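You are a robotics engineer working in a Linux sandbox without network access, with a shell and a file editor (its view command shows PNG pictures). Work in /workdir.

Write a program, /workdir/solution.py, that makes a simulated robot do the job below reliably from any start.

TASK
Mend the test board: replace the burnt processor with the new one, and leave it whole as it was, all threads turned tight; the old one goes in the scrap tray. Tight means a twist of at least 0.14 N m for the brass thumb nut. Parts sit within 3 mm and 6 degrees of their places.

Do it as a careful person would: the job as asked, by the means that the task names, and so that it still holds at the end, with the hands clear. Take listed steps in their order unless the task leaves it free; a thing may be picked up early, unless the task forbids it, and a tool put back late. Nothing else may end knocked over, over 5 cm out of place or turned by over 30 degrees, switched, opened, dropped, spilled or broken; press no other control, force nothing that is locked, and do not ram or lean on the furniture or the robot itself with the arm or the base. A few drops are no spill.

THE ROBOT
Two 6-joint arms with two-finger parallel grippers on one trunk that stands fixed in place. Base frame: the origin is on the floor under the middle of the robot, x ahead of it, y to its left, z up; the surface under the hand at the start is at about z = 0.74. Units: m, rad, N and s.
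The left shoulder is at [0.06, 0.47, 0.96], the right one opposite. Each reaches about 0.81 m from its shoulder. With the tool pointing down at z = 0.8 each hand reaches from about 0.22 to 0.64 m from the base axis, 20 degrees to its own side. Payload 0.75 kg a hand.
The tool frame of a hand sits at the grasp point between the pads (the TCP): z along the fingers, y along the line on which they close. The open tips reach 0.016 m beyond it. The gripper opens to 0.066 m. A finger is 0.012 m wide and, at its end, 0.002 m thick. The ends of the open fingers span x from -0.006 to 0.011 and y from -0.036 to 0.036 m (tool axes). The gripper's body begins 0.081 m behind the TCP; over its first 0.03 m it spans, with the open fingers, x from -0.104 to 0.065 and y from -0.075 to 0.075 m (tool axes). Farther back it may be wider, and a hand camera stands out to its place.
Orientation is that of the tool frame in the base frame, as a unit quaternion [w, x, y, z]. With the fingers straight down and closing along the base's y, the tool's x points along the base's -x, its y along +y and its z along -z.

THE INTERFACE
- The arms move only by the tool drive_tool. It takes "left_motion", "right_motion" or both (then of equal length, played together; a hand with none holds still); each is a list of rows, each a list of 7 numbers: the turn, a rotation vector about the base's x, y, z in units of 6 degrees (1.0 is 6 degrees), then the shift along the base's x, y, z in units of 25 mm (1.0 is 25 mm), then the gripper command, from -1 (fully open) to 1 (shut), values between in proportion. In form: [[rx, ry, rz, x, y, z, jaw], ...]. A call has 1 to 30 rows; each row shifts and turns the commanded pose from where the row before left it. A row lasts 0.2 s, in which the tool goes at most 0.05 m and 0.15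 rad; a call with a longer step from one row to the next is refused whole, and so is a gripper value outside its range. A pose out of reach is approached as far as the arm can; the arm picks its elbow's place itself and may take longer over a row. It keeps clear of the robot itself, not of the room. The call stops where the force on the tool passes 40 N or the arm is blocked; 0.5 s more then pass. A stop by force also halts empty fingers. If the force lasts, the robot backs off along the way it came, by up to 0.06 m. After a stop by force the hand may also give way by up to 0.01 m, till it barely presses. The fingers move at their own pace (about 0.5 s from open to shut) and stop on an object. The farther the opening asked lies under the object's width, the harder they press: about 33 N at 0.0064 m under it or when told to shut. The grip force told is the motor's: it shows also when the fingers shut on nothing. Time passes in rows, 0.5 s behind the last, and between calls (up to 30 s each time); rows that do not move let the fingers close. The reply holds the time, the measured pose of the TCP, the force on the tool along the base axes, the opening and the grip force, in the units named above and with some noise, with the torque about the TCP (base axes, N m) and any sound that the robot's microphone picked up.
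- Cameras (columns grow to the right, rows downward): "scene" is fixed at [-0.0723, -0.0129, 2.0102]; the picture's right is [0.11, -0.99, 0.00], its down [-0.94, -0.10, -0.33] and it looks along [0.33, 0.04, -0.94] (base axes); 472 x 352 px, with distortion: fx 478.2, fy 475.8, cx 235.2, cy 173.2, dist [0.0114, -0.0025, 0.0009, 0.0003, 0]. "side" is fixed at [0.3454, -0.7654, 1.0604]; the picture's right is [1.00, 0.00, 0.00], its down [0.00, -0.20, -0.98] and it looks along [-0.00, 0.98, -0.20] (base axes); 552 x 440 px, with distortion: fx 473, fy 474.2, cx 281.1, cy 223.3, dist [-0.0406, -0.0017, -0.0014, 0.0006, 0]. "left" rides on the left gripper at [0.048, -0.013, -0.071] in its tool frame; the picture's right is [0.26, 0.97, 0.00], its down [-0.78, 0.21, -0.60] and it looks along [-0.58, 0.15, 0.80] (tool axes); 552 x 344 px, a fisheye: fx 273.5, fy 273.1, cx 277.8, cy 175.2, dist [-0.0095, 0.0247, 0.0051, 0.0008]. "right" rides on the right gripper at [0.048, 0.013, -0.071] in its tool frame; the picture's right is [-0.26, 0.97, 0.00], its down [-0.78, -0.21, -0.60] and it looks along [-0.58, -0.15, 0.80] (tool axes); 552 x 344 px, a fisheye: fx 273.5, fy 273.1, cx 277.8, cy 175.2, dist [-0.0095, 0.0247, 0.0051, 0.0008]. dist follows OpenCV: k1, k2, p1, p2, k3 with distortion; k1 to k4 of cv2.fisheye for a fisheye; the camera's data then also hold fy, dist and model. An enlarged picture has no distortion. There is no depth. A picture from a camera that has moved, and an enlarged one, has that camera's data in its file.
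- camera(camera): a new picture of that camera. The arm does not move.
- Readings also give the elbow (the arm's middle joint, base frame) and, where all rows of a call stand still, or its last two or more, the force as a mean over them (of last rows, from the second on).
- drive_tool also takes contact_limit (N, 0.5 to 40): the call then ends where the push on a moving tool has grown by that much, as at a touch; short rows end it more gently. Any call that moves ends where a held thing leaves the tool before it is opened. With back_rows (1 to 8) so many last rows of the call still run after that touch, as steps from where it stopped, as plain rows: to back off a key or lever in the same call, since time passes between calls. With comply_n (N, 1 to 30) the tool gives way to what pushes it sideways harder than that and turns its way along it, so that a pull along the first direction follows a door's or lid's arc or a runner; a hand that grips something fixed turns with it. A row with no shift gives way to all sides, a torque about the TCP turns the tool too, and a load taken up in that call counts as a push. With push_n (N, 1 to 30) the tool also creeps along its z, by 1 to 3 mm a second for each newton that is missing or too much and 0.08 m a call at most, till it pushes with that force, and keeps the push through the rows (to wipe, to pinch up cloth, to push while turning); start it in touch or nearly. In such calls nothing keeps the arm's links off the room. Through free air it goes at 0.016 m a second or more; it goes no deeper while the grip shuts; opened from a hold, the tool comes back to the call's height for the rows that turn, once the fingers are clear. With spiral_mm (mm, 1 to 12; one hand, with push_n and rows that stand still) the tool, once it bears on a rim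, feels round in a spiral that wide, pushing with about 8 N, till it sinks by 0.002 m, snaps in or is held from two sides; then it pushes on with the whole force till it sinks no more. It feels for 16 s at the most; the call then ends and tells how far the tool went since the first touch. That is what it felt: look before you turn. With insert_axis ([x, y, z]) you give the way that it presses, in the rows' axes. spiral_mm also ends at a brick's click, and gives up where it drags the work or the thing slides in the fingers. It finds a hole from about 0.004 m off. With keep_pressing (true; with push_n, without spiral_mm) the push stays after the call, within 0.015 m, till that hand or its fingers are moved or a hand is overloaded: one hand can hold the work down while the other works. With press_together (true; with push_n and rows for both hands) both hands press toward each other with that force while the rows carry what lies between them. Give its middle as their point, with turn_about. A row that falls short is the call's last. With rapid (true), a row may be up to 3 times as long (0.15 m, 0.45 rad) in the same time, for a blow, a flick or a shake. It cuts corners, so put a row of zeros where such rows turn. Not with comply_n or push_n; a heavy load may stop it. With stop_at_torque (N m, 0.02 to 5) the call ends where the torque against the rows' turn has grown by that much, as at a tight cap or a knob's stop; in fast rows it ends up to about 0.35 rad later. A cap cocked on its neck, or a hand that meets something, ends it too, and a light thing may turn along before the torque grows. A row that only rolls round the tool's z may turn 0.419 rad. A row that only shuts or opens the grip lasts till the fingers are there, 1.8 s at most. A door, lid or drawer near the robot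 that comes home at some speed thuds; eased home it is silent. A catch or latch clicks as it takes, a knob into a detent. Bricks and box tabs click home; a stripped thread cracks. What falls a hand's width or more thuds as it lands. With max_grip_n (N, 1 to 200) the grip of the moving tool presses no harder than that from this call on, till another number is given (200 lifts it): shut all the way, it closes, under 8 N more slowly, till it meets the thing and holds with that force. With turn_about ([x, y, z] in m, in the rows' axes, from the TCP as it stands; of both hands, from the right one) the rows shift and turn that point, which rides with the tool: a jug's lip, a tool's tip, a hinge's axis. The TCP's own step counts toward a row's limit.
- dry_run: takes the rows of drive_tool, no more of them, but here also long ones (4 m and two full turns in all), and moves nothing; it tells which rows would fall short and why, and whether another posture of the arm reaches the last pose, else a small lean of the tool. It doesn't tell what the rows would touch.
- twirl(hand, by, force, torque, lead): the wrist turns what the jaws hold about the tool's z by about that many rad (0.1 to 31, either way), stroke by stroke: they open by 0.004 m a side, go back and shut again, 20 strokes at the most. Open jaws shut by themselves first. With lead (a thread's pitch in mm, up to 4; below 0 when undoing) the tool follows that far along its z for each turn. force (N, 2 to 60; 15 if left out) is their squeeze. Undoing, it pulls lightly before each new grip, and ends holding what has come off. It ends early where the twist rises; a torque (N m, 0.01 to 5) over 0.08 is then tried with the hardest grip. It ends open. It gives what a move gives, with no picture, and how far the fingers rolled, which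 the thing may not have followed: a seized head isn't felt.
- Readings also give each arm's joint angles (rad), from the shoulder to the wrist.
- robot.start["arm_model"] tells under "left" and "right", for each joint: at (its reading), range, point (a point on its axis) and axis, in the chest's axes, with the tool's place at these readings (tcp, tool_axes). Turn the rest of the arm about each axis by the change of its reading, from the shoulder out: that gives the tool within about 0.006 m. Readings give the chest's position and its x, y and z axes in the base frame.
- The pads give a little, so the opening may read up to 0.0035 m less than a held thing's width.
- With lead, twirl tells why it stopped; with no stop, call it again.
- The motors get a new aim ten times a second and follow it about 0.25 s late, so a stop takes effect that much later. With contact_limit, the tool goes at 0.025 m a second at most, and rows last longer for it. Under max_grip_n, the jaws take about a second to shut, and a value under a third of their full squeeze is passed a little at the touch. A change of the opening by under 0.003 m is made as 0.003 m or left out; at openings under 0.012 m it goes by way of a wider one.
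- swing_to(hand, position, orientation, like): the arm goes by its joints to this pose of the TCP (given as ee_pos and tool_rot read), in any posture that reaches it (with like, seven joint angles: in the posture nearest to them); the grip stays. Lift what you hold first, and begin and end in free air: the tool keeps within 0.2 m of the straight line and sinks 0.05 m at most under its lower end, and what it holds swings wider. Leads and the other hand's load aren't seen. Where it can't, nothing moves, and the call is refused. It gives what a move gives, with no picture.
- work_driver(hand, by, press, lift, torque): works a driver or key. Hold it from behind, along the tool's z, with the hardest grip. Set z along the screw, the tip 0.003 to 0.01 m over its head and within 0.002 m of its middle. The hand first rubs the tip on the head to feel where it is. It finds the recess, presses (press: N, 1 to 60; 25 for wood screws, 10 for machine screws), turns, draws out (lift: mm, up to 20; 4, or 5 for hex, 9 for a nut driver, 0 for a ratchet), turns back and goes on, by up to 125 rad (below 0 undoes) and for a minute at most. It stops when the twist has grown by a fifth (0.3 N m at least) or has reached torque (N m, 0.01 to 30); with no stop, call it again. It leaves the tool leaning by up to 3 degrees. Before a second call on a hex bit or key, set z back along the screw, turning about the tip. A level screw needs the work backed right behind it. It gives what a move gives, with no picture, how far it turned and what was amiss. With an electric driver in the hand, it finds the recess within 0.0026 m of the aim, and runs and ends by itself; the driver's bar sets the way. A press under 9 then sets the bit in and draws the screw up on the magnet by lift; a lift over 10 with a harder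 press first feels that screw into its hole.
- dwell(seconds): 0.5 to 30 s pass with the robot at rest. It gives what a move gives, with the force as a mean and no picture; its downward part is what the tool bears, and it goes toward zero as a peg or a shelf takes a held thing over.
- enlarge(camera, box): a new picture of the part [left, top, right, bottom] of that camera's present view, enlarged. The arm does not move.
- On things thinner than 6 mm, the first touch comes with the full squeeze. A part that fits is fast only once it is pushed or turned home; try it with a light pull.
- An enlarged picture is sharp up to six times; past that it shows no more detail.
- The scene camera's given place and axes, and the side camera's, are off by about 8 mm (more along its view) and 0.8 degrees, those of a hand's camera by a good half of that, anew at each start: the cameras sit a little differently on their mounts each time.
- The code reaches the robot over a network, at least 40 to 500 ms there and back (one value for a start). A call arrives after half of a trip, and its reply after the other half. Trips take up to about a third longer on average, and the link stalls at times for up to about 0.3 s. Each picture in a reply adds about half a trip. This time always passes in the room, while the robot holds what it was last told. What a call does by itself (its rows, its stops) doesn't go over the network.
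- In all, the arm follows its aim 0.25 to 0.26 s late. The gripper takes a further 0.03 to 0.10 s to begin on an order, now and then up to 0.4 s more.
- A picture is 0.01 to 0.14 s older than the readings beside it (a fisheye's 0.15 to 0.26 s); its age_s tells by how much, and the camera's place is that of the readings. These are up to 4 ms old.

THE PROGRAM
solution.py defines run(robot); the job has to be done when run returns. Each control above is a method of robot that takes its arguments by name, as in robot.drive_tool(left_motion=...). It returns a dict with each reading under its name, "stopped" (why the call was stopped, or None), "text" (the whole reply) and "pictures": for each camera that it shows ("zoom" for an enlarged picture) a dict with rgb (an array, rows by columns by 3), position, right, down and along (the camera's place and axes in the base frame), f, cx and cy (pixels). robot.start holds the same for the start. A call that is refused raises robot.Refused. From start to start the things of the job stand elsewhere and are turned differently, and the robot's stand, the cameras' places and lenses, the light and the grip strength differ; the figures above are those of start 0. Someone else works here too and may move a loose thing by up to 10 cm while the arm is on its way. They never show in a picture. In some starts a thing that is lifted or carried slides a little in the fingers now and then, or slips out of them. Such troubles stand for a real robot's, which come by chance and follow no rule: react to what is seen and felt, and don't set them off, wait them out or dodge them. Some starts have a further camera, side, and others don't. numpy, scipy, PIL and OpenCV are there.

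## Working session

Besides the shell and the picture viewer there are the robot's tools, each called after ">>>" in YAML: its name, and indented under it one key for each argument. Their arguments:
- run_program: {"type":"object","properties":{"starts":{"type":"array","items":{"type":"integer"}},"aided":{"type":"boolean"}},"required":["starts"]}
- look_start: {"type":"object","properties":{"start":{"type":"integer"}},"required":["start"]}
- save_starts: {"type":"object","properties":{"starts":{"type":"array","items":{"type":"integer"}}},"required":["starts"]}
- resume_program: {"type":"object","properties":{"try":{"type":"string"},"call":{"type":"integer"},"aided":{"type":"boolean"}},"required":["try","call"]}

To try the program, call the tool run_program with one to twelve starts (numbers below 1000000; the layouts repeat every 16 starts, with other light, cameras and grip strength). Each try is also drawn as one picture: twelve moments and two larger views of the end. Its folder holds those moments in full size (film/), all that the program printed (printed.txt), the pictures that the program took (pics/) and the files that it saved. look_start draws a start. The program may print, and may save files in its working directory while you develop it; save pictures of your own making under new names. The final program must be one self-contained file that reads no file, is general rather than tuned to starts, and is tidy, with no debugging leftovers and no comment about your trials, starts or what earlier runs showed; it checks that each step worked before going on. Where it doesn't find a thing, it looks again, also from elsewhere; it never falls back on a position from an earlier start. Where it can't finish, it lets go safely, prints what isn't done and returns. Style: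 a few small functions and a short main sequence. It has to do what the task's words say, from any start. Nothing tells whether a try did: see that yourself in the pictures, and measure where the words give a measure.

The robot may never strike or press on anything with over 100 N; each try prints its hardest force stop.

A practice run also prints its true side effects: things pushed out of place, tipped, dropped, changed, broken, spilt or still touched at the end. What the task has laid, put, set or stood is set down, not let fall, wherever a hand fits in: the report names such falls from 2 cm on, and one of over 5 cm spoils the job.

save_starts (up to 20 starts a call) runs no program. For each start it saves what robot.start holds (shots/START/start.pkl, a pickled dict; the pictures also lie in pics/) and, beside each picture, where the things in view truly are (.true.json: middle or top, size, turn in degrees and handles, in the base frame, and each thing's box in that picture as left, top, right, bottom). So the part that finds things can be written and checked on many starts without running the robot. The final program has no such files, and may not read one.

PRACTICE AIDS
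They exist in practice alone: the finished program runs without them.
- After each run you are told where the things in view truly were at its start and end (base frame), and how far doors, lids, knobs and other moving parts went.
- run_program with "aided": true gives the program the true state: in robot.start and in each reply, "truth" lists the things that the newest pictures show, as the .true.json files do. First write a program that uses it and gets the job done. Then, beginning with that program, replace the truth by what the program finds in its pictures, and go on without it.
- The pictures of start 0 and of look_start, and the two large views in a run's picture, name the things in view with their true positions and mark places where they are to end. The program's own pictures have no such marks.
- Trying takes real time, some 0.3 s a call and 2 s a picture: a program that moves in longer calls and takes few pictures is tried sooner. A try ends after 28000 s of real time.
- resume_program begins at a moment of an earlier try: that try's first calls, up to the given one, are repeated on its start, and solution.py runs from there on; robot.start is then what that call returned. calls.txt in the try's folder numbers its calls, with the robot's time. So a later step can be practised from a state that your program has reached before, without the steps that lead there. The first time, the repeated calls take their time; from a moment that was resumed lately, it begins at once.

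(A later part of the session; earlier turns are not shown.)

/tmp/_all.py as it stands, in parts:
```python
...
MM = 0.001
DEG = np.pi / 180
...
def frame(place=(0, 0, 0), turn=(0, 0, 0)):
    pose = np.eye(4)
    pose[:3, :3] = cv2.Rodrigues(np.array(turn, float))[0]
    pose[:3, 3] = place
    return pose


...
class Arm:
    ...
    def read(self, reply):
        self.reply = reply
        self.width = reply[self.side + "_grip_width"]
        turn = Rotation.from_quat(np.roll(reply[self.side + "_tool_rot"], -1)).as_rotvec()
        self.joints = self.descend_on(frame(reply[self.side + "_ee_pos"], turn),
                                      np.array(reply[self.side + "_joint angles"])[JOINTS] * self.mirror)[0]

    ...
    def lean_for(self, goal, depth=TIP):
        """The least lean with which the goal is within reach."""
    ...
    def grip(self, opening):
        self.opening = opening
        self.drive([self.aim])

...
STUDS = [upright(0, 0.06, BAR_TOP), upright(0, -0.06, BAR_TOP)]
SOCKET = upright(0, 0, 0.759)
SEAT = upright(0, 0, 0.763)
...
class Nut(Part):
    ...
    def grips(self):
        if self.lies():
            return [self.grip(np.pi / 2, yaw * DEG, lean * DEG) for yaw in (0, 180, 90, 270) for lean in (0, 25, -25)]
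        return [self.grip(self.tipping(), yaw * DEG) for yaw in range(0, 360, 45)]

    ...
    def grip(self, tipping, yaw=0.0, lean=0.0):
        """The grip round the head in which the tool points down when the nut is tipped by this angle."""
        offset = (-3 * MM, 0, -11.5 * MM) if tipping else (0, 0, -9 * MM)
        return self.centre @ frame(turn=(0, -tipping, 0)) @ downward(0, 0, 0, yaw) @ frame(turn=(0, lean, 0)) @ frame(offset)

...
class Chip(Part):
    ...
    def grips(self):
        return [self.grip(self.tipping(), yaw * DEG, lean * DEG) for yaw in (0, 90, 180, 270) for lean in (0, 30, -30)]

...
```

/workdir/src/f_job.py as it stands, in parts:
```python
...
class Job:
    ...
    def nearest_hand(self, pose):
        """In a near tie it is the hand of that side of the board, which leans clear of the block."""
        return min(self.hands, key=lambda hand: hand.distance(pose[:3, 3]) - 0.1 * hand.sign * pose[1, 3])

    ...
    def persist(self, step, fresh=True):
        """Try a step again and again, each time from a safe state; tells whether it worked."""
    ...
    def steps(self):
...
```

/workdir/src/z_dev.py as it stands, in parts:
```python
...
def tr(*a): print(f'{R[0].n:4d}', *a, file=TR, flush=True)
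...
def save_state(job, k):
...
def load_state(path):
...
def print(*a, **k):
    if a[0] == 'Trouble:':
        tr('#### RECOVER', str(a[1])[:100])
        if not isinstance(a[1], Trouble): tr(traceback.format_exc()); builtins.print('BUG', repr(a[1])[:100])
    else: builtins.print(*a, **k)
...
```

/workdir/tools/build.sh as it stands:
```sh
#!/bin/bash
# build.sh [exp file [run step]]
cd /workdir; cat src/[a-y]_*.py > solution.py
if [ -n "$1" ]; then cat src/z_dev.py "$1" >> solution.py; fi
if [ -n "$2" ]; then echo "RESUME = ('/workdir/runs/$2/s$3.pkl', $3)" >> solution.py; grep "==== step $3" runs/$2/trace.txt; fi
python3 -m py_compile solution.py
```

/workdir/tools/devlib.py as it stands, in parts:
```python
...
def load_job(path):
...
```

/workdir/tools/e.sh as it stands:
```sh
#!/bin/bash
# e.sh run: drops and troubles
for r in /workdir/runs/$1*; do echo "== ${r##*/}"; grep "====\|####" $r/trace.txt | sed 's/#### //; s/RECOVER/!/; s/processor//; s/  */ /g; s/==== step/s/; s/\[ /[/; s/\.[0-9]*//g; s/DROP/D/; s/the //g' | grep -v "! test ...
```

>>> run_program:
  starts: [209,210,212,213,214,221]
  aided: true

```text
start 209: the program ran to its end; ended at 1677 s after 1611 calls; force stops 0; side effects: none; picture: runs/075_start209/film.png
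truly, at the start (base frame, m): new processor middle [0.31, 0.062, 0.755], turned -91.0 degrees; finned aluminium block middle [0.412, 0.212, 0.78], turned -90.0 degrees; black clamp bar middle [0.412, 0.212, 0.773], turned -90.0 degrees; brass thumb nut middle [0.412, 0.272, 0.788], turned -90.0 degrees; brass thumb nut middle [0.412, 0.152, 0.788], turned -90.0 degrees; rig scrap top [0.424, 0.036, 0.744], turned 24.0 degrees; pink chip rest middle [0.31, 0.062, 0.746], turned -91.0 degrees; scrap tray middle [0.424, 0.036, 0.751], turned 24.0 degrees; disk caddy middle [0.387, -0.163, 0.745], turned -87.0 degrees; black blower middle [0.267, -0.165, 0.745], turned -98.0 degrees; pink chip rest middle [0.262, 0.417, 0.746], turned -90.0 degrees; swab tube middle [0.315, 0.607, 0.781], turned -90.0 degrees; copper heat pipe middle [0.497, -0.258, 0.753], turned -90.0 degrees; test board leaflet middle [0.655, 0.116, 0.873], turned -88.0 degrees; pink cooler rest middle [0.497, -0.26, 0.748], turned -90.0 degrees; blue main board middle [0.327, -0.31, 0.748], turned -88.0 degrees
truly, at the end (base frame, m): new processor middle [0.412, 0.212, 0.761], turned -91.0 degrees; finned aluminium block middle [0.363, 0.405, 0.757], turned -90.0 degrees; black clamp bar middle [0.363, 0.405, 0.75], turned -90.0 degrees; brass thumb nut middle [0.428, 0.346, 0.75], turned 64.0 degrees; brass thumb nut middle [0.341, 0.001, 0.75], turned 79.0 degrees; burnt processor middle [0.416, 0.044, 0.746], turned -66.0 degrees; rig scrap top [0.424, 0.036, 0.744], turned 24.0 degrees; scrap tray middle [0.424, 0.036, 0.751], turned 24.0 degrees; pink chip rest middle [0.31, 0.062, 0.746], turned -92.0 degrees; test board leaflet middle [0.655, 0.116, 0.873], turned -88.0 degrees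; pink chip rest middle [0.262, 0.417, 0.746], turned -90.0 degrees; blue main board middle [0.327, -0.31, 0.748], turned -88.0 degrees; disk caddy middle [0.387, -0.163, 0.745], turned -87.0 degrees; black blower middle [0.267, -0.165, 0.745], turned -98.0 degrees; swab tube middle [0.315, 0.607, 0.781], turned -90.0 degrees; right lid hinge middle [0.597, -0.365, 0.766], turned -85.0 degrees
DONE

start 210: the program ran to its end; ended at 2524 s after 2222 calls; force stops 0; side effects: none; picture: runs/075_start210/film.png
truly, at the start (base frame, m): new processor middle [0.342, 0.041, 0.755], turned -93.0 degrees; finned aluminium block middle [0.462, 0.212, 0.78], turned -90.0 degrees; black clamp bar middle [0.462, 0.212, 0.773], turned -90.0 degrees; brass thumb nut middle [0.462, 0.272, 0.788], turned -90.0 degrees; brass thumb nut middle [0.462, 0.152, 0.788], turned -90.0 degrees; rig scrap top [0.487, 0.012, 0.744], turned -90.0 degrees; pink chip rest middle [0.342, 0.041, 0.746], turned -93.0 degrees; pink chip rest middle [0.312, 0.417, 0.746], turned -90.0 degrees; black blower middle [0.317, -0.165, 0.745], turned -98.0 degrees; disk caddy middle [0.437, -0.163, 0.745], turned -87.0 degrees; scrap tray middle [0.487, 0.012, 0.751], turned -90.0 degrees; swab tube middle [0.365, 0.607, 0.781], turned -90.0 degrees; blue main board middle [0.377, -0.31, 0.748], turned -88.0 degrees; copper heat pipe middle [0.547, -0.258, 0.753], turned -90.0 degrees; test board leaflet middle [0.691, 0.194, 0.873], turned -91.0 degrees
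truly, at the end (base frame, m): new processor middle [0.462, 0.212, 0.761], turned -90.0 degrees; finned aluminium block middle [0.306, 0.252, 0.757], turned -90.0 degrees; black clamp bar middle [0.306, 0.251, 0.75], turned -90.0 degrees; brass thumb nut middle [0.403, 0.362, 0.75], turned 71.0 degrees; brass thumb nut middle [0.405, 0.062, 0.75], turned 62.0 degrees; burnt processor middle [0.485, 0.017, 0.746], turned -91.0 degrees; rig scrap top [0.491, 0.011, 0.744], turned -91.0 degrees; scrap tray middle [0.491, 0.011, 0.751], turned -91.0 degrees; pink chip rest middle [0.342, 0.041, 0.746], turned -93.0 degrees; test board leaflet middle [0.691, 0.194, 0.873], turned -91.0 degrees; pink chip rest middle [0.312, 0.417, 0.746], turned -90.0 degrees; blue main board middle [0.377, -0.31, 0.748], turned -88.0 degrees; disk caddy middle [0.437, -0.163, 0.745], turned -87.0 degrees; black blower middle [0.317, -0.165, 0.745], turned -98.0 degrees; swab tube middle [0.365, 0.607, 0.781], turned -90.0 degrees; copper heat pipe middle [0.547, -0.258, 0.753], turned -90.0 degrees
DONE

start 212: the program ran to its end; ended at 3157 s after 2140 calls; force stops 0; side effects: none; picture: runs/075_start212/film.png
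truly, at the start (base frame, m): new processor middle [0.299, -0.094, 0.755], turned -99.0 degrees; finned aluminium block middle [0.412, 0.112, 0.78], turned -90.0 degrees; black clamp bar middle [0.412, 0.112, 0.773], turned -90.0 degrees; brass thumb nut middle [0.412, 0.172, 0.788], turned -90.0 degrees; brass thumb nut middle [0.412, 0.052, 0.788], turned -90.0 degrees; rig scrap top [0.417, -0.092, 0.744], turned 161.0 degrees; pink chip rest middle [0.299, -0.094, 0.746], turned -99.0 degrees; scrap tray middle [0.417, -0.092, 0.751], turned 161.0 degrees; pink chip rest middle [0.262, 0.317, 0.746], turned -90.0 degrees; disk caddy middle [0.387, -0.263, 0.745], turned -87.0 degrees; black blower middle [0.267, -0.265, 0.745], turned -98.0 degrees; swab tube middle [0.315, 0.507, 0.781], turned -90.0 degrees; copper heat pipe middle [0.497, -0.358, 0.753], turned -90.0 degrees; green swab lid middle [0.315, 0.563, 0.748], turned -90.0 degrees; pink cooler rest middle [0.497, -0.36, 0.748], turned -90.0 degrees; blue main board middle [0.327, -0.41, 0.748], turned -88.0 degrees
truly, at the end (base frame, m): new processor middle [0.412, 0.112, 0.761], turned -90.0 degrees; finned aluminium block middle [0.254, 0.156, 0.757], turned -90.0 degrees; black clamp bar middle [0.255, 0.155, 0.75], turned -90.0 degrees; brass thumb nut middle [0.353, 0.26, 0.75], turned 73.0 degrees; brass thumb nut middle [0.337, -0.021, 0.75], turned 70.0 degrees; burnt processor middle [0.409, -0.083, 0.746], turned -110.0 degrees; rig scrap top [0.416, -0.091, 0.744], turned 161.0 degrees; scrap tray middle [0.416, -0.091, 0.751], turned 161.0 degrees; pink chip rest middle [0.299, -0.094, 0.746], turned -99.0 degrees; pink chip rest middle [0.262, 0.317, 0.746], turned -90.0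 degrees; blue main board middle [0.327, -0.41, 0.748], turned -88.0 degrees; test board leaflet middle [0.714, 0.01, 0.873], turned -84.0 degrees; black blower middle [0.267, -0.265, 0.745], turned -98.0 degrees; pink cooler rest middle [0.497, -0.36, 0.748], turned -90.0 degrees; disk caddy middle [0.387, -0.263, 0.745], turned -87.0 degrees; copper heat pipe middle [0.497, -0.358, 0.753], turned -90.0 degrees
DONE

start 213: the program ran to its end; ended at 2416 s after 1886 calls; force stops 0; side effects: none; picture: runs/075_start213/film.png
truly, at the start (base frame, m): new processor middle [0.303, -0.056, 0.755], turned -69.0 degrees; finned aluminium block middle [0.412, 0.112, 0.78], turned -90.0 degrees; black clamp bar middle [0.412, 0.112, 0.773], turned -90.0 degrees; brass thumb nut middle [0.412, 0.172, 0.788], turned -90.0 degrees; brass thumb nut middle [0.412, 0.052, 0.788], turned -90.0 degrees; rig scrap top [0.408, -0.061, 0.744], turned -83.0 degrees; pink chip rest middle [0.303, -0.056, 0.746], turned -69.0 degrees; swab tube middle [0.315, 0.507, 0.781], turned -90.0 degrees; pink chip rest middle [0.262, 0.317, 0.746], turned -90.0 degrees; scrap tray middle [0.408, -0.061, 0.751], turned -83.0 degrees; black blower middle [0.267, -0.265, 0.745], turned -98.0 degrees; green swab lid middle [0.315, 0.563, 0.748], turned -90.0 degrees; disk caddy middle [0.387, -0.263, 0.745], turned -87.0 degrees; yellow dusting brush middle [0.315, 0.62, 0.785], turned -90.0 degrees; white cleaning caddy middle [0.5, 0.64, 0.754], turned -90.0 degrees; test board leaflet middle [0.65, 0.011, 0.873], turned -104.0 degrees
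truly, at the end (base frame, m): new processor middle [0.412, 0.112, 0.761], turned -90.0 degrees; finned aluminium block middle [0.255, 0.151, 0.757], turned -91.0 degrees; black clamp bar middle [0.255, 0.151, 0.75], turned -91.0 degrees; brass thumb nut middle [0.352, 0.262, 0.75], turned 70.0 degrees; brass thumb nut middle [0.287, 0.003, 0.75], turned 70.0 degrees; burnt processor middle [0.402, -0.054, 0.746], turned -83.0 degrees; rig scrap top [0.408, -0.061, 0.744], turned -83.0 degrees; scrap tray middle [0.408, -0.061, 0.751], turned -83.0 degrees; pink chip rest middle [0.304, -0.057, 0.746], turned -70.0 degrees; pink chip rest middle [0.262, 0.317, 0.746], turned -90.0 degrees; test board leaflet middle [0.65, 0.011, 0.873], turned -104.0 degrees; blue main board middle [0.327, -0.41, 0.748], turned -88.0 degrees; black blower middle [0.267, -0.265, 0.745], turned -98.0 degrees; pink cooler rest middle [0.497, -0.36, 0.748], turned -90.0 degrees; disk caddy middle [0.387, -0.263, 0.745], turned -87.0 degrees; copper heat pipe middle [0.497, -0.358, 0.753], turned -90.0 degrees
DONE

start 214: the program ran to its end; ended at 1715 s after 1588 calls; force stops 0; side effects: none; picture: runs/075_start214/film.png
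truly, at the start (base frame, m): new processor middle [0.311, -0.234, 0.755], turned -104.0 degrees; finned aluminium block middle [0.462, -0.038, 0.78], turned -90.0 degrees; black clamp bar middle [0.462, -0.038, 0.773], turned -90.0 degrees; brass thumb nut middle [0.462, 0.022, 0.788], turned -90.0 degrees; brass thumb nut middle [0.462, -0.098, 0.788], turned -90.0 degrees; rig scrap top [0.457, -0.213, 0.744], turned -103.0 degrees; scrap tray middle [0.457, -0.213, 0.751], turned -103.0 degrees; disk caddy middle [0.437, -0.413, 0.745], turned -87.0 degrees; pink chip rest middle [0.311, -0.234, 0.746], turned -104.0 degrees; black blower middle [0.317, -0.415, 0.745], turned -98.0 degrees; copper heat pipe middle [0.547, -0.508, 0.753], turned -90.0 degrees; pink chip rest middle [0.312, 0.167, 0.746], turned -90.0 degrees; pink cooler rest middle [0.547, -0.51, 0.748], turned -90.0 degrees; test board leaflet middle [0.742, -0.147, 0.873], turned -92.0 degrees; blue main board middle [0.377, -0.56, 0.748], turned -88.0 degrees; left lid hinge middle [0.647, -0.545, 0.766], turned -95.0 degrees
truly, at the end (base frame, m): new processor middle [0.462, -0.038, 0.761], turned -90.0 degrees; finned aluminium block middle [0.302, 0.003, 0.757], turned -90.0 degrees; black clamp bar middle [0.303, 0.003, 0.75], turned -90.0 degrees; brass thumb nut middle [0.406, 0.113, 0.75], turned 71.0 degrees; brass thumb nut middle [0.385, -0.188, 0.75], turned 71.0 degrees; burnt processor middle [0.444, -0.218, 0.746], turned -102.0 degrees; rig scrap top [0.458, -0.213, 0.744], turned -103.0 degrees; scrap tray middle [0.458, -0.213, 0.751], turned -103.0 degrees; yellow dusting brush middle [0.365, 0.47, 0.785], turned -90.0 degrees; pink chip rest middle [0.311, -0.234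, 0.746], turned -104.0 degrees; pink chip rest middle [0.312, 0.167, 0.746], turned -90.0 degrees; test board leaflet middle [0.742, -0.147, 0.873], turned -92.0 degrees; swab tube middle [0.365, 0.357, 0.781], turned -90.0 degrees; green swab lid middle [0.365, 0.413, 0.748], turned -90.0 degrees; disk caddy middle [0.437, -0.413, 0.745], turned -87.0 degrees; white cleaning caddy middle [0.55, 0.49, 0.754], turned -90.0 degrees
DONE

start 221: the program ran to its end; ended at 1928 s after 1762 calls; force stops 0; side effects: none; picture: runs/075_start221/film.png
truly, at the start (base frame, m): new processor middle [0.278, -0.009, 0.755], turned -59.0 degrees; finned aluminium block middle [0.362, 0.212, 0.78], turned -90.0 degrees; black clamp bar middle [0.362, 0.212, 0.773], turned -90.0 degrees; brass thumb nut middle [0.362, 0.272, 0.788], turned -90.0 degrees; brass thumb nut middle [0.362, 0.152, 0.788], turned -90.0 degrees; rig scrap top [0.387, 0.012, 0.744], turned -90.0 degrees; pink chip rest middle [0.278, -0.009, 0.746], turned -59.0 degrees; scrap tray middle [0.387, 0.012, 0.751], turned -90.0 degrees; disk caddy middle [0.337, -0.163, 0.745], turned -87.0 degrees; black blower middle [0.217, -0.165, 0.745], turned -98.0 degrees; swab tube middle [0.265, 0.607, 0.781], turned -90.0 degrees; pink chip rest middle [0.212, 0.417, 0.746], turned -90.0 degrees; test board leaflet middle [0.601, 0.12, 0.873], turned -84.0 degrees; copper heat pipe middle [0.447, -0.258, 0.753], turned -90.0 degrees; green swab lid middle [0.265, 0.663, 0.748], turned -90.0 degrees; yellow dusting brush middle [0.265, 0.72, 0.785], turned -90.0 degrees
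truly, at the end (base frame, m): new processor middle [0.362, 0.212, 0.761], turned -90.0 degrees; finned aluminium block middle [0.382, 0.409, 0.757], turned -90.0 degrees; black clamp bar middle [0.382, 0.409, 0.75], turned -90.0 degrees; brass thumb nut middle [0.318, 0.345, 0.75], turned 57.0 degrees; brass thumb nut middle [0.304, 0.061, 0.75], turned 71.0 degrees; burnt processor middle [0.381, 0.022, 0.746], turned -90.0 degrees; rig scrap top [0.387, 0.012, 0.744], turned -90.0 degrees; scrap tray middle [0.387, 0.012, 0.751], turned -90.0 degrees; pink chip rest middle [0.278, -0.01, 0.746], turned -60.0 degrees; test board leaflet middle [0.601, 0.12, 0.873], turned -84.0 degrees; blue main board middle [0.277, -0.31, 0.748], turned -88.0 degrees; disk caddy middle [0.337, -0.163, 0.745], turned -87.0 degrees; right lid hinge middle [0.547, -0.365, 0.766], turned -85.0 degrees; pink cooler rest middle [0.447, -0.26, 0.748], turned -90.0 degrees; black blower middle [0.217, -0.165, 0.745], turned -98.0 degrees; swab tube middle [0.265, 0.607, 0.781], turned -90.0 degrees
DONE
```

```bash
cd /workdir; tools/e.sh 075 110 | cut -c1-140
```

```text
== 075_start209

s4 444 D burnt from [-14 0 39 ] y5 t0 T:(-10,3,19 y15 t6)
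s4 564 D burnt from [-49 -0 38] y18 t0 T:(-48,2,14 y15 t10)
s4 692 D burnt from [-65 -19 38] y24 t0 T:(-66,-18,20 y25 t0)
s4 811 D burnt from [-50 -82 28] y23 t0 T:(-50,-95,0 y3 t27)
s4 943 D burnt from [-64 -59 29 ] y24 t0 T:(-64,-57,19 y23 t7)
s51050 D new from [-87 -121 20] y-1 t0 T:(-89,-121,0 y-5 t21)
s51178 D new from [-62 -49 29] y-0 t0 T:(-65,-47,20 y-1 t0)
s51307 D new from [-64 -50 29] y0 t0 T:(-65,-49,20 y0 t0)
s51422 D new from [-96 -142 20] y-0 t1 T:(-97,-141,13 y-1 t0)
s51540 D new from [-63 -59 28] y-0 t0 T:(-64,-59,20 y-1 t8)
== 075_start210

s4 439 D burnt from [-41 0 38] y0 t0 T:(-43,2,14 y0 t10)
s4 529 ! something is in way at burnt ++
s4 621 ! burnt is not as it should be
s4 682 D burnt from [-42 1 38] y-0 t1 T:(-48,0,14 y-11 t11)
s4 777 ! something is in way at burnt ++
s4 910 D burnt from [-65 -18 29] y0 t0 T:(-62,-17,20 y-4 t0)
s41000 ! something is in way at burnt +
s41066 ! fingers missed burnt 
s41090 ! burnt is not as it should be
s41162 D burnt from [-62 -6 39] y0 t0 T:(-53,-13,14 y5 t14)
s41267 ! something is in way at burnt +
s41321 ! burnt is not as it should be
s41362 ! something is in way at burnt 
s41423 D burnt from [-62 -25 38] y-1 t0 T:(-62,-25,20 y-2 t0)
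s51530 ! stopped in row 8 (left hand): held thing left tool; commanded pose is now measured o
s51597 D new from [-63 -22 30] y-0 t0 T:(-64,-22,20 y-1 t0)
s51714 D new from [-64 -35 27] y-0 t0 T:(-58,-36,14 y-1 t18)
s51846 D new from [-81 -97 28 ] y-1 t0 T:(-85,-98,0 y-1 t25)
s51968 D new from [-64 -58 28] y-0 t0 T:(-64,-59,20 y-2 t8)
s52030 ! stopped in row 1 (left hand): held thing left tool; commanded pose is now measured o
s52159 D new from [-63 -47 29] y-0 t0 T:(-65,-48,20 y0 t0)
== 075_start212

s4 435 D burnt from [-57 -81 29] y-19 t3 T:(-60,-99,0 y2 t23)
s4 586 ! burnt is not as it should be
s4 656 D burnt from [-53 1 38] y-16 t0 T:(-51,0,14 y-12 t11)
s4 756 ! stopped in row 7 (right hand): held thing left tool; commanded pose is now measured 
s4 796 ! something is in way at burnt 
s4 911 D burnt from [-64 0 39] y-19 t0 T:(-64,1,20 y-19 t0)
s41093 D burnt from [-61 -68 29] y-19 t1 T:(-62,-68,24 y-20 t0)
s41251 ! stopped in row 5 (left hand): held thing left tool; commanded pose is now measured o
s41309 D burnt from [-31 -1 38] y-9 t0 T:(-38,3,14 y-10 t14)
s51459 ! stopped in row 4 (left hand): held thing left tool; commanded pose is now measured o
s51515 D new from [-63 -30 29] y0 t0 T:(-63,-30,20 y0 t0)
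s51636 D new from [-75 -92 30] y-2 t1 T:(-76,-98,0 y10 t23)
s51756 ! stopped in row 7 (left hand): held thing left tool; commanded pose is now measured o
s51823 D new from [-74 -93 29] y-2 t1 T:(-76,-105,0 y1 t12)
s51950 D new from [-99 -172 24] y-7 t5 T:(-99,-173,0 y-5 t11)
s52074 D new from [-62 -19 31] y0 t0 T:(-54,-20,14 y1 t14)
== 075_start213

s4 436 D burnt from [-64 -48 27] y6 t0 T:(-63,-47,20 y3 t0)
s4 633 D burnt from [-65 -28 37] y6 t0 T:(-65,-29,20 y6 t0)
s4 798 D burnt from [-65 -49 29] y6 t0 T:(-64,-47,20 y2 t0)
s4 933 ! burnt is not as it should be
s4 993 D burnt from [-64 -7 38] y6 t0 T:(-65,-7,20 y-84 t0)
s41162 D burnt from [-57 -76 28] y6 t1 T:(-56,-87,4 y2 t34)
s51277 D new from [-64 -38 29] y0 t0 T:(-65,-37,20 y0 t0)
s51395 D new from [-68 -69 30] y2 t0 T:(-75,-97,0 y-1 t26)
s51532 D new from [-93 -129 29 ] y13 t0 T:(-93,-125,0 y15 t11)
s51656 D new from [-64 0 29] y-0 t0 T:(-63,1,20 y0 t0)
s51773 D new from [-76 -88 29] y5 t0 T:(-71,-95,0 y6 t27)
s51808 ! something is in way at new 
== 075_start214

s4 460 D burnt from [-64 -37 38] y-12 t0 T:(-65,-37,20 y-12 t0)
s4 577 D burnt from [-65 -4 29] y-12 t0 T:(-66,-5,20 y-12 t0)
s4 697 D burnt from [-63 -37 38] y-12 t0 T:(-64,-38,20 y-12 t0)
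s4 813 D burnt from [-28 -1 39] y-5 t1 T:(-35,4,14 y-8 t15)
s4 937 D burnt from [-64 -60 30] y-12 t0 T:(-65,-58,19 y-12 t8)
s51050 D new from [-65 -11 28] y0 t0 T:(-66,-11,20 y0 t0)
s51173 D new from [-65 -52 29] y0 t0 T:(-64,-51,20 y0 t6)
s51303 D new from [-107 -129 26] y-7 t0 T:(-106,-129,0 y-7 t0)
s51416 D new from [-118 -148 21] y-9 t0 T:(-118,-147,0 y-9 t0)
s51532 D new from [-113 -139 27] y-8 t0 T:(-113,-139,0 y-8 t0)
== 075_start221

s4 434 D burnt from [-65 -38 30] y0 t0 T:(-65,-39,20 y0 t0)
s4 558 D burnt from [-32 1 38] y0 t0 T:(-37,-2,13 y7 t14)
s4 683 D burnt from [-65 -29 29] y-0 t0 T:(-65,-29,20 y0 t0)
s4 805 D burnt from [-65 -29 29] y0 t0 T:(-65,-29,20 y-1 t0)
s4 932 D burnt from [-65 -60 30] y0 t0 T:(-66,-58,20 y1 t8)
s51044 D new from [-75 -155 29] y18 t1 T:(-77,-162,0 y8 t46)
s51119 ! new does not sit in its place
s51232 D new from [-75 -153 28] y18 t0 T:(-76,-157,0 y12 t47)
s51271 ! something is in way at new 
s51412 D new from [-72 -117 28 ] y11 t1 T:(-74,-115,0 y11 t7)
s51534 D new from [-74 -141 28] y16 t0 T:(-75,-142,-3 y7 t41)
s51561 ! new is not as it should be
s51698 D new from [-65 -45 30] y0 t0 T:(-66,-44,20 y0 t0)
```

```bash
cd /workdir && awk '$1>=480 && $1<=625' runs/075_start210/trace.txt | grep -v "set_aside\|xx\|check_hold\|find: scrap" | cut -c1-190 | head -40
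```

```text
 482 locate: FAILED
 483 fit: burnt processor [  15.3 -190.    30. ] y0.0 t8.9 d[ 0.2 -0.7 -0.9] m0.75 of 15 T:(15,-189,27 y0 t10)
 484 fit: scrap tray [  25.1 -201.7   -2. ] y-89.9 t0.7 d[ 0.1 -2.  -2. ] m0.91 of 1 T:(25,-200,0 y0 t0)
 486 fit: burnt processor [  15.  -189.8   36.2] y0.0 t9.2 d[ 0. -0. -0.] m0.75 of 15 T:(15,-189,34 y0 t10)
 490 locate: FAILED
 491 fit: burnt processor [  13.4 -189.1   30.8] y-0.1 t8.6 d[-0.  0.  0.] m0.76 of 15 T:(13,-188,28 y0 t9)
 493 fit: burnt processor [  17.1 -193.6   15.4] y-0.3 t9.5 d[-0.   0.   0.1] m0.76 of 15 T:(17,-193,12 y-1 t10)
 499 sink: -0.8,0.2,8.0 -0.9,0.2,4.5 -0.4,-0.3,4.5 -0.0,-0.4,4.5 0.2,-0.7,4.5 0.5,-1.0,4.6 F8.0
 499 lower: l [  15.1 -194.7   25.8] y-89.8 t170.7 F[-5.   5.3  8. ] w28.0 g33.4 off [ 0.5 -1.  -1.4]
 507 find: burnt processor [  16.  -192.5    2.3] y-0.0 t0.0 T:(16,-193,4 y-1 t0)
 508 find: burnt processor [  16.  -192.5    2.3] y-0.0 t0.0 T:(16,-193,4 y-1 t0)
 509 find: burnt processor [  16.  -192.5    2.3] y-0.0 t0.0 T:(16,-193,4 y-1 t0)
 516 fit: burnt processor [  16.3 -192.5    2.9] y-0.7 t2.0 d[0.1 0.  0.6] m0.99 of 1 T:(16,-193,4 y-1 t0)
 522 fit: burnt processor [  16.4 -192.8    3.5] y-0.2 t0.6 d[ 0.1 -0.3  0.6] m0.82 of 1 T:(16,-193,4 y-1 t0)
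 529 sink: -1.6,0.9,11.1 -1.2,0.6,8.5 1.4,-0.9,8.5 1.9,-1.3,8.3 1.9,-1.2,8.5 1.5,-0.9,8.4 F9.1
 529 #### RECOVER something is in the way at the burnt processor
 537 find: burnt processor [  17.6 -193.5    3.5] y-0.0 t0.0 T:(18,-194,4 y0 t0)
 538 find: burnt processor [  17.6 -193.5    3.5] y-0.0 t0.0 T:(18,-194,4 y0 t0)
 543 locate: FAILED
 545 fit: burnt processor [  18.9 -194.9    2.3] y-0.4 t1.0 d[ 0.2 -0.6 -1.2] m0.89 of 1 T:(18,-194,4 y0 t0)
 550 locate: FAILED
 551 fit: burnt processor [  18.5 -195.     2.7] y-0.3 t0.7 d[-0.4 -0.   0.4] m0.79 of 1 T:(18,-194,4 y0 t0)
 558 sink: 0.2,0.7,14.2 -0.4,1.1,11.3 -1.0,1.3,9.1 1.0,-0.8,9.5 1.9,-1.8,9.5 2.0,-1.8,9.4 F7.8
 558 #### RECOVER something is in the way at the burnt processor
 566 find: burnt processor [  20.7 -196.7    2.7] y-0.0 t0.0 T:(21,-197,4 y0 t0)
 567 find: burnt processor [  20.5 -196.7    2.7] y-0.0 t0.0 T:(21,-197,4 y0 t0)
 574 fit: burnt processor [  20.2 -196.5    2. ] y-0.1 t1.3 d[-0.   0.4 -0.7] m1.00 of 1 T:(21,-197,4 y0 t0)
 580 fit: burnt processor [  19.9 -196.2    2.8] y-0.1 t0.7 d[-0.3  0.3  0.9] m0.97 of 1 T:(21,-197,4 y0 t0)
 593 trim: 13 calls, miss [-0.9  0.7 -0.7]
 599 sink: -0.9,2.0,11.9 -2.1,1.7,8.2 0.5,-1.4,8.3 0.5,-1.4,8.2 0.9,-1.6,7.9 0.8,-1.8,7.9 F6.2
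 599 #### RECOVER something is in the way at the burnt processor
 607 find: burnt processor [  21.6 -198.     2.8] y-0.0 t0.0 T:(22,-198,4 y0 t0)
 608 find: burnt processor [  21.4 -198.     2.8] y-0.0 t0.0 T:(22,-198,4 y0 t0)
 615 fit: burnt processor [  22.  -197.9    2.5] y-0.3 t1.8 d[ 0.4  0.1 -0.4] m0.98 of 1 T:(22,-198,4 y0 t0)
 621 fit: FAIL burnt processor [  22.6 -198.     3.7] y-0.5 t1.3 d[ 0.6 -0.1  1.2] m0.45 of 1 T:(22,-198,4 y0 t0)
 621 #### RECOVER the burnt processor is not as it should be
```

```bash
cd /workdir && cat > tools/stands.py <<'E'
exec(open('/workdir/tools/devlib.py').read())
job=load_job('/workdir/runs/075_start213/s2.pkl')
for h in job.hands: h.error=h.error*0
known={(412,112),(412,212),(462,212),(462,-38),(462,162),(412,162),(462,62),(362,212)}
for x in (362,412,462,512):
    s=''
    for y in range(-88,263,50):
        job.bench.base=frame((-x*MM,-y*MM,0)); out=[]
        for pose,g in ((SOCKET,job.fresh.grips[0]),(SEAT,job.block.grips[0]),(STUDS[0],job.nuts[0].grip(0)),(STUDS[1],job.nuts[0].grip(0))):
            h=job.nearest_hand(pose); out.append(f'{h.side[0]}{h.lean_for(pose@g)/DEG:.0f}')
        s+=f" {'*' if (x,y) in known else ' '}{y:4d}:"+','.join(out).ljust(15)
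    print(x,s)
E
python3 tools/stands.py
```

```text
362    -88:r0,r0,r0,r0       -38:r0,r0,l0,r0        12:l0,l0,l0,r0        62:l0,l0,l0,r0       112:l0,l0,l0,l0       162:l0,l0,l0,l0     * 212:l0,l0,l0,l0       262:l0,l0,l0,l0    
412    -88:r0,r0,r0,r0       -38:r0,r0,l0,r0        12:l0,l0,l0,r0        62:l0,l0,l0,r0     * 112:l0,l0,l0,l0     * 162:l0,l0,l0,l0     * 212:l0,l0,l0,l0       262:l0,l0,l0,l0    
462    -88:r0,r0,r2,r0     * -38:r1,r0,l4,r0        12:l6,l6,l0,r0     *  62:l0,l0,l0,r8       112:l0,l0,l0,l0     * 162:l0,l0,l0,l0     * 212:l0,l0,l0,l0       262:l0,l0,l0,l0    
512    -88:r1,r0,r12,r0      -38:r10,r9,l13,r0      12:l15,l15,l4,r8      62:l6,l6,l0,r17      112:l0,l0,l0,l7       162:l0,l0,l0,l0       212:l0,l0,l0,l0       262:l0,l0,l0,l0    
```

```bash
cd /workdir && cat > exp/lean.py <<'E'
RESUME = None
LEAN = 6.5
def experiment(robot):
    job, first = (load_state(RESUME[0]), RESUME[1]) if RESUME else (Job(robot), 0)
    for k, (_, step) in list(enumerate(job.steps()))[first:7]:
        if k: save_state(job, k)
        tr(f'==== step {k}')
        if k == 3:
            h = job.nearest_hand(SOCKET)
            while h.lean_for(SOCKET @ job.fresh.grips[0]) < LEAN * DEG: h.limits[2, 0] += 0.01
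            tr('#### elbow', h.side, h.limits[2, 0])
        if not job.persist(step): return print('FAILED at', k)
    print('DONE')
E
tools/build.sh exp/lean.py
```

```text
(no output)
```

>>> run_program:
  starts: [234,235,246,250]
  aided: true

```text
start 234: the program ran to its end; ended at 962 s after 853 calls; force stops 0; side effects: none; picture: runs/076_start234/film.png
truly, at the start (base frame, m): new processor middle [0.315, -0.034, 0.755], turned -96.0 degrees; finned aluminium block middle [0.462, 0.062, 0.78], turned -90.0 degrees; black clamp bar middle [0.462, 0.062, 0.773], turned -90.0 degrees; brass thumb nut middle [0.462, 0.122, 0.788], turned -90.0 degrees; brass thumb nut middle [0.462, 0.002, 0.788], turned -90.0 degrees; rig scrap top [0.487, -0.138, 0.744], turned -90.0 degrees; pink chip rest middle [0.315, -0.034, 0.746], turned -96.0 degrees; pink chip rest middle [0.312, 0.267, 0.746], turned -90.0 degrees; scrap tray middle [0.487, -0.138, 0.751], turned -90.0 degrees; black blower middle [0.317, -0.315, 0.745], turned -98.0 degrees; disk caddy middle [0.437, -0.313, 0.745], turned -87.0 degrees; swab tube middle [0.365, 0.457, 0.781], turned -90.0 degrees; test board leaflet middle [0.72, 0.113, 0.873], turned -90.0 degrees; copper heat pipe middle [0.547, -0.408, 0.753], turned -90.0 degrees; green swab lid middle [0.365, 0.513, 0.748], turned -90.0 degrees; blue main board middle [0.377, -0.46, 0.748], turned -88.0 degrees
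truly, at the end (base frame, m): new processor middle [0.462, 0.062, 0.761], turned -90.0 degrees; finned aluminium block middle [0.462, 0.062, 0.78], turned -90.0 degrees; black clamp bar middle [0.462, 0.062, 0.774], turned -90.0 degrees; brass thumb nut middle [0.405, 0.212, 0.75], turned 68.0 degrees; brass thumb nut middle [0.26, -0.076, 0.75], turned 79.0 degrees; burnt processor middle [0.474, -0.145, 0.746], turned -90.0 degrees; rig scrap top [0.487, -0.138, 0.744], turned -90.0 degrees; pink chip rest middle [0.315, -0.034, 0.746], turned -96.0 degrees; scrap tray middle [0.487, -0.138, 0.751], turned -90.0 degrees; pink chip rest middle [0.312, 0.267, 0.746], turned -90.0 degrees; test board leaflet middle [0.72, 0.113, 0.873], turned -90.0 degrees; blue main board middle [0.377, -0.46, 0.748], turned -88.0 degrees; black blower middle [0.317, -0.315, 0.745], turned -98.0 degrees; disk caddy middle [0.437, -0.313, 0.745], turned -87.0 degrees; pink cooler rest middle [0.547, -0.41, 0.748], turned -90.0 degrees; copper heat pipe middle [0.547, -0.408, 0.753], turned -90.0 degrees
DONE

start 235: the program ran to its end; ended at 972 s after 684 calls; force stops 0; side effects: none; picture: runs/076_start235/film.png
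truly, at the start (base frame, m): new processor middle [0.302, 0.016, 0.755], turned -81.0 degrees; finned aluminium block middle [0.462, 0.062, 0.78], turned -90.0 degrees; black clamp bar middle [0.462, 0.062, 0.773], turned -90.0 degrees; brass thumb nut middle [0.462, 0.122, 0.788], turned -90.0 degrees; brass thumb nut middle [0.462, 0.002, 0.788], turned -90.0 degrees; rig scrap top [0.487, -0.138, 0.744], turned -90.0 degrees; pink chip rest middle [0.302, 0.016, 0.746], turned -81.0 degrees; scrap tray middle [0.487, -0.138, 0.751], turned -90.0 degrees; black blower middle [0.317, -0.315, 0.745], turned -98.0 degrees; pink chip rest middle [0.312, 0.267, 0.746], turned -90.0 degrees; disk caddy middle [0.437, -0.313, 0.745], turned -87.0 degrees; swab tube middle [0.365, 0.457, 0.781], turned -90.0 degrees; test board leaflet middle [0.693, -0.077, 0.873], turned -91.0 degrees; copper heat pipe middle [0.547, -0.408, 0.753], turned -90.0 degrees; green swab lid middle [0.365, 0.513, 0.748], turned -90.0 degrees; blue main board middle [0.377, -0.46, 0.748], turned -88.0 degrees
truly, at the end (base frame, m): new processor middle [0.462, 0.062, 0.761], turned -90.0 degrees; finned aluminium block middle [0.462, 0.062, 0.78], turned -90.0 degrees; black clamp bar middle [0.462, 0.062, 0.774], turned -90.0 degrees; brass thumb nut middle [0.402, 0.21, 0.75], turned 53.0 degrees; brass thumb nut middle [0.392, -0.088, 0.751], turned 125.0 degrees; burnt processor middle [0.476, -0.147, 0.746], turned -90.0 degrees; rig scrap top [0.487, -0.138, 0.744], turned -90.0 degrees; pink chip rest middle [0.302, 0.016, 0.746], turned -81.0 degrees; scrap tray middle [0.487, -0.138, 0.751], turned -90.0 degrees; pink chip rest middle [0.312, 0.267, 0.746], turned -90.0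 degrees; test board leaflet middle [0.693, -0.077, 0.873], turned -91.0 degrees; blue main board middle [0.377, -0.46, 0.748], turned -88.0 degrees; black blower middle [0.317, -0.315, 0.745], turned -98.0 degrees; disk caddy middle [0.437, -0.313, 0.745], turned -87.0 degrees; pink cooler rest middle [0.547, -0.41, 0.748], turned -90.0 degrees; copper heat pipe middle [0.547, -0.408, 0.753], turned -90.0 degrees
DONE

start 246: the program ran to its end; ended at 737 s after 603 calls; force stops 0; side effects: none; picture: runs/076_start246/film.png
truly, at the start (base frame, m): new processor middle [0.311, -0.234, 0.755], turned -104.0 degrees; finned aluminium block middle [0.462, -0.038, 0.78], turned -90.0 degrees; black clamp bar middle [0.462, -0.038, 0.773], turned -90.0 degrees; brass thumb nut middle [0.462, 0.022, 0.788], turned -90.0 degrees; brass thumb nut middle [0.462, -0.098, 0.788], turned -90.0 degrees; rig scrap top [0.457, -0.213, 0.744], turned -103.0 degrees; disk caddy middle [0.437, -0.413, 0.745], turned -87.0 degrees; scrap tray middle [0.457, -0.213, 0.751], turned -103.0 degrees; black blower middle [0.317, -0.415, 0.745], turned -98.0 degrees; copper heat pipe middle [0.547, -0.508, 0.753], turned -90.0 degrees; pink chip rest middle [0.311, -0.234, 0.746], turned -104.0 degrees; pink cooler rest middle [0.547, -0.51, 0.748], turned -90.0 degrees; pink chip rest middle [0.312, 0.167, 0.746], turned -90.0 degrees; blue main board middle [0.377, -0.56, 0.748], turned -88.0 degrees; left lid hinge middle [0.647, -0.545, 0.766], turned -95.0 degrees; test board leaflet middle [0.742, -0.147, 0.873], turned -92.0 degrees
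truly, at the end (base frame, m): new processor middle [0.462, -0.038, 0.761], turned -90.0 degrees; finned aluminium block middle [0.462, -0.038, 0.78], turned -90.0 degrees; black clamp bar middle [0.463, -0.038, 0.774], turned -90.0 degrees; brass thumb nut middle [0.408, 0.112, 0.75], turned 74.0 degrees; brass thumb nut middle [0.384, -0.188, 0.75], turned 70.0 degrees; burnt processor middle [0.447, -0.225, 0.746], turned -102.0 degrees; rig scrap top [0.457, -0.213, 0.744], turned -103.0 degrees; scrap tray middle [0.457, -0.213, 0.751], turned -103.0 degrees; pink chip rest middle [0.311, -0.234, 0.746], turned -104.0 degrees; yellow dusting brush middle [0.365, 0.47, 0.785], turned -90.0 degrees; blue spray bottle middle [0.365, 0.585, 0.793], turned -90.0 degrees; pink chip rest middle [0.312, 0.167, 0.746], turned -90.0 degrees; orange spray cap middle [0.365, 0.525, 0.752], turned -90.0 degrees; test board leaflet middle [0.742, -0.147, 0.873], turned -92.0 degrees; swab tube middle [0.365, 0.357, 0.781], turned -90.0 degrees; green swab lid middle [0.365, 0.413, 0.748], turned -90.0 degrees
DONE

start 250: the program ran to its end; ended at 980 s after 846 calls; force stops 0; side effects: none; picture: runs/076_start250/film.png
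truly, at the start (base frame, m): new processor middle [0.315, -0.034, 0.755], turned -96.0 degrees; finned aluminium block middle [0.462, 0.062, 0.78], turned -90.0 degrees; black clamp bar middle [0.462, 0.062, 0.773], turned -90.0 degrees; brass thumb nut middle [0.462, 0.122, 0.788], turned -90.0 degrees; brass thumb nut middle [0.462, 0.002, 0.788], turned -90.0 degrees; rig scrap top [0.487, -0.138, 0.744], turned -90.0 degrees; pink chip rest middle [0.315, -0.034, 0.746], turned -96.0 degrees; scrap tray middle [0.487, -0.138, 0.751], turned -90.0 degrees; pink chip rest middle [0.312, 0.267, 0.746], turned -90.0 degrees; black blower middle [0.317, -0.315, 0.745], turned -98.0 degrees; disk caddy middle [0.437, -0.313, 0.745], turned -87.0 degrees; swab tube middle [0.365, 0.457, 0.781], turned -90.0 degrees; green swab lid middle [0.365, 0.513, 0.748], turned -90.0 degrees; copper heat pipe middle [0.547, -0.408, 0.753], turned -90.0 degrees; test board leaflet middle [0.72, 0.113, 0.873], turned -90.0 degrees; blue main board middle [0.377, -0.46, 0.748], turned -88.0 degrees
truly, at the end (base frame, m): new processor middle [0.462, 0.062, 0.761], turned -89.0 degrees; finned aluminium block middle [0.462, 0.062, 0.78], turned -90.0 degrees; black clamp bar middle [0.462, 0.062, 0.774], turned -90.0 degrees; brass thumb nut middle [0.403, 0.212, 0.75], turned 57.0 degrees; brass thumb nut middle [0.259, -0.069, 0.75], turned -133.0 degrees; burnt processor middle [0.478, -0.144, 0.746], turned -90.0 degrees; rig scrap top [0.487, -0.138, 0.744], turned -90.0 degrees; pink chip rest middle [0.315, -0.034, 0.746], turned -96.0 degrees; scrap tray middle [0.487, -0.138, 0.751], turned -90.0 degrees; test board leaflet middle [0.72, 0.113, 0.873], turned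 -90.0 degrees; pink chip rest middle [0.312, 0.267, 0.746], turned -90.0 degrees; blue main board middle [0.377, -0.46, 0.748], turned -88.0 degrees; black blower middle [0.317, -0.315, 0.745], turned -98.0 degrees; disk caddy middle [0.437, -0.313, 0.745], turned -87.0 degrees; pink cooler rest middle [0.547, -0.41, 0.748], turned -90.0 degrees; copper heat pipe middle [0.547, -0.408, 0.753], turned -90.0 degrees
DONE
```

```bash
cd /workdir; tools/e.sh 076 110 | cut -c1-140
```

```text
== 076_start234

s3 356 elbow left 1
s4 460 ! stopped in row 4 (left hand): held thing left tool; commanded pose is now measured o
s4 573 ! stopped in row 7 (right hand): held thing left tool; commanded pose is now measured 
== 076_start235

s2 366 ! something is in way at right nut
s3 394 elbow left 1
== 076_start246

s3 350 elbow right 0
== 076_start250

s2 329 ! stopped in row 28 (left hand): held thing left tool; commanded pose is now measured 
s3 407 elbow left 1
s4 487 ! fingers missed burnt +
```

```bash
cd /workdir && cp -r src bak/src_076 && tools/build.sh && awk 'length>120{print FILENAME":"FNR": "$0}' src/[a-f]*.py; python3 -m pyflakes solution.py 2>&1 | head; python3 - <<'E'
import re,collections
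s=open('/workdir/solution.py').read()
names=re.findall(r'def (\w+)',s)+re.findall(r'^(\w+) =',s,re.M)
print([n for n in set(names) if len(re.findall(r'\b'+n+r'\b',s))<2])
print(len(s.splitlines()))
E
```

```text
src/b_view.py:44:             cv2.fillConvexPoly(mask, cv2.convexHull(np.rint(self.project(corners)).clip(-3000, 3000).astype(np.int32)), 1)
src/c_arm.py:197:         """Bring the command of the three big joints back within their friction, so that they neither press nor creep."""
src/c_arm.py:275:                 softened((view.project(pairs[0], self.pose(error=error) @ self.mount) - pairs[1]).ravel() / pixel, 0.5) / 0.6,
src/d_parts.py:171:         return self.centre @ frame(turn=(0, -tipping, 0)) @ downward(0, 0, 0, yaw) @ frame(turn=(0, lean, 0)) @ frame(offset)
src/d_parts.py:216:     lid = np.concatenate([cylinder(3.6 * MM, 1.6 * MM, 4.1 * MM)[::2] + corner for corner in cuboid(0.022, 0.022, 0, 0)[:4]])
src/d_parts.py:275:             return np.percentile(yellowness(view.flatten(grid(turned @ frame((-0.015, 0.015, MM)), 4 * MM, MM / 2))), 90)
src/d_parts.py:324:         x, y = np.meshgrid(*(np.arange(-(reach // size), reach // size + 1) * size for reach in (0.017, 0.034)), indexing="ij")
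src/e_hand.py:22:         sections = [carry(pose, finger(width, side, length * MM)[4:]) for side in (-1, 1) for length in (0, 5, 10, 20, 40)]
src/e_hand.py:106:         """How badly a pose of the tool suits: rolled far, out of reach, one finger low, or near the platform or the bench."""
src/f_job.py:65:         others = part.decoys + [twin.ground() for twin in self.bench.parts if type(twin) is type(part) and twin is not part]
python3.13: No module named pyflakes
[]
1739
```

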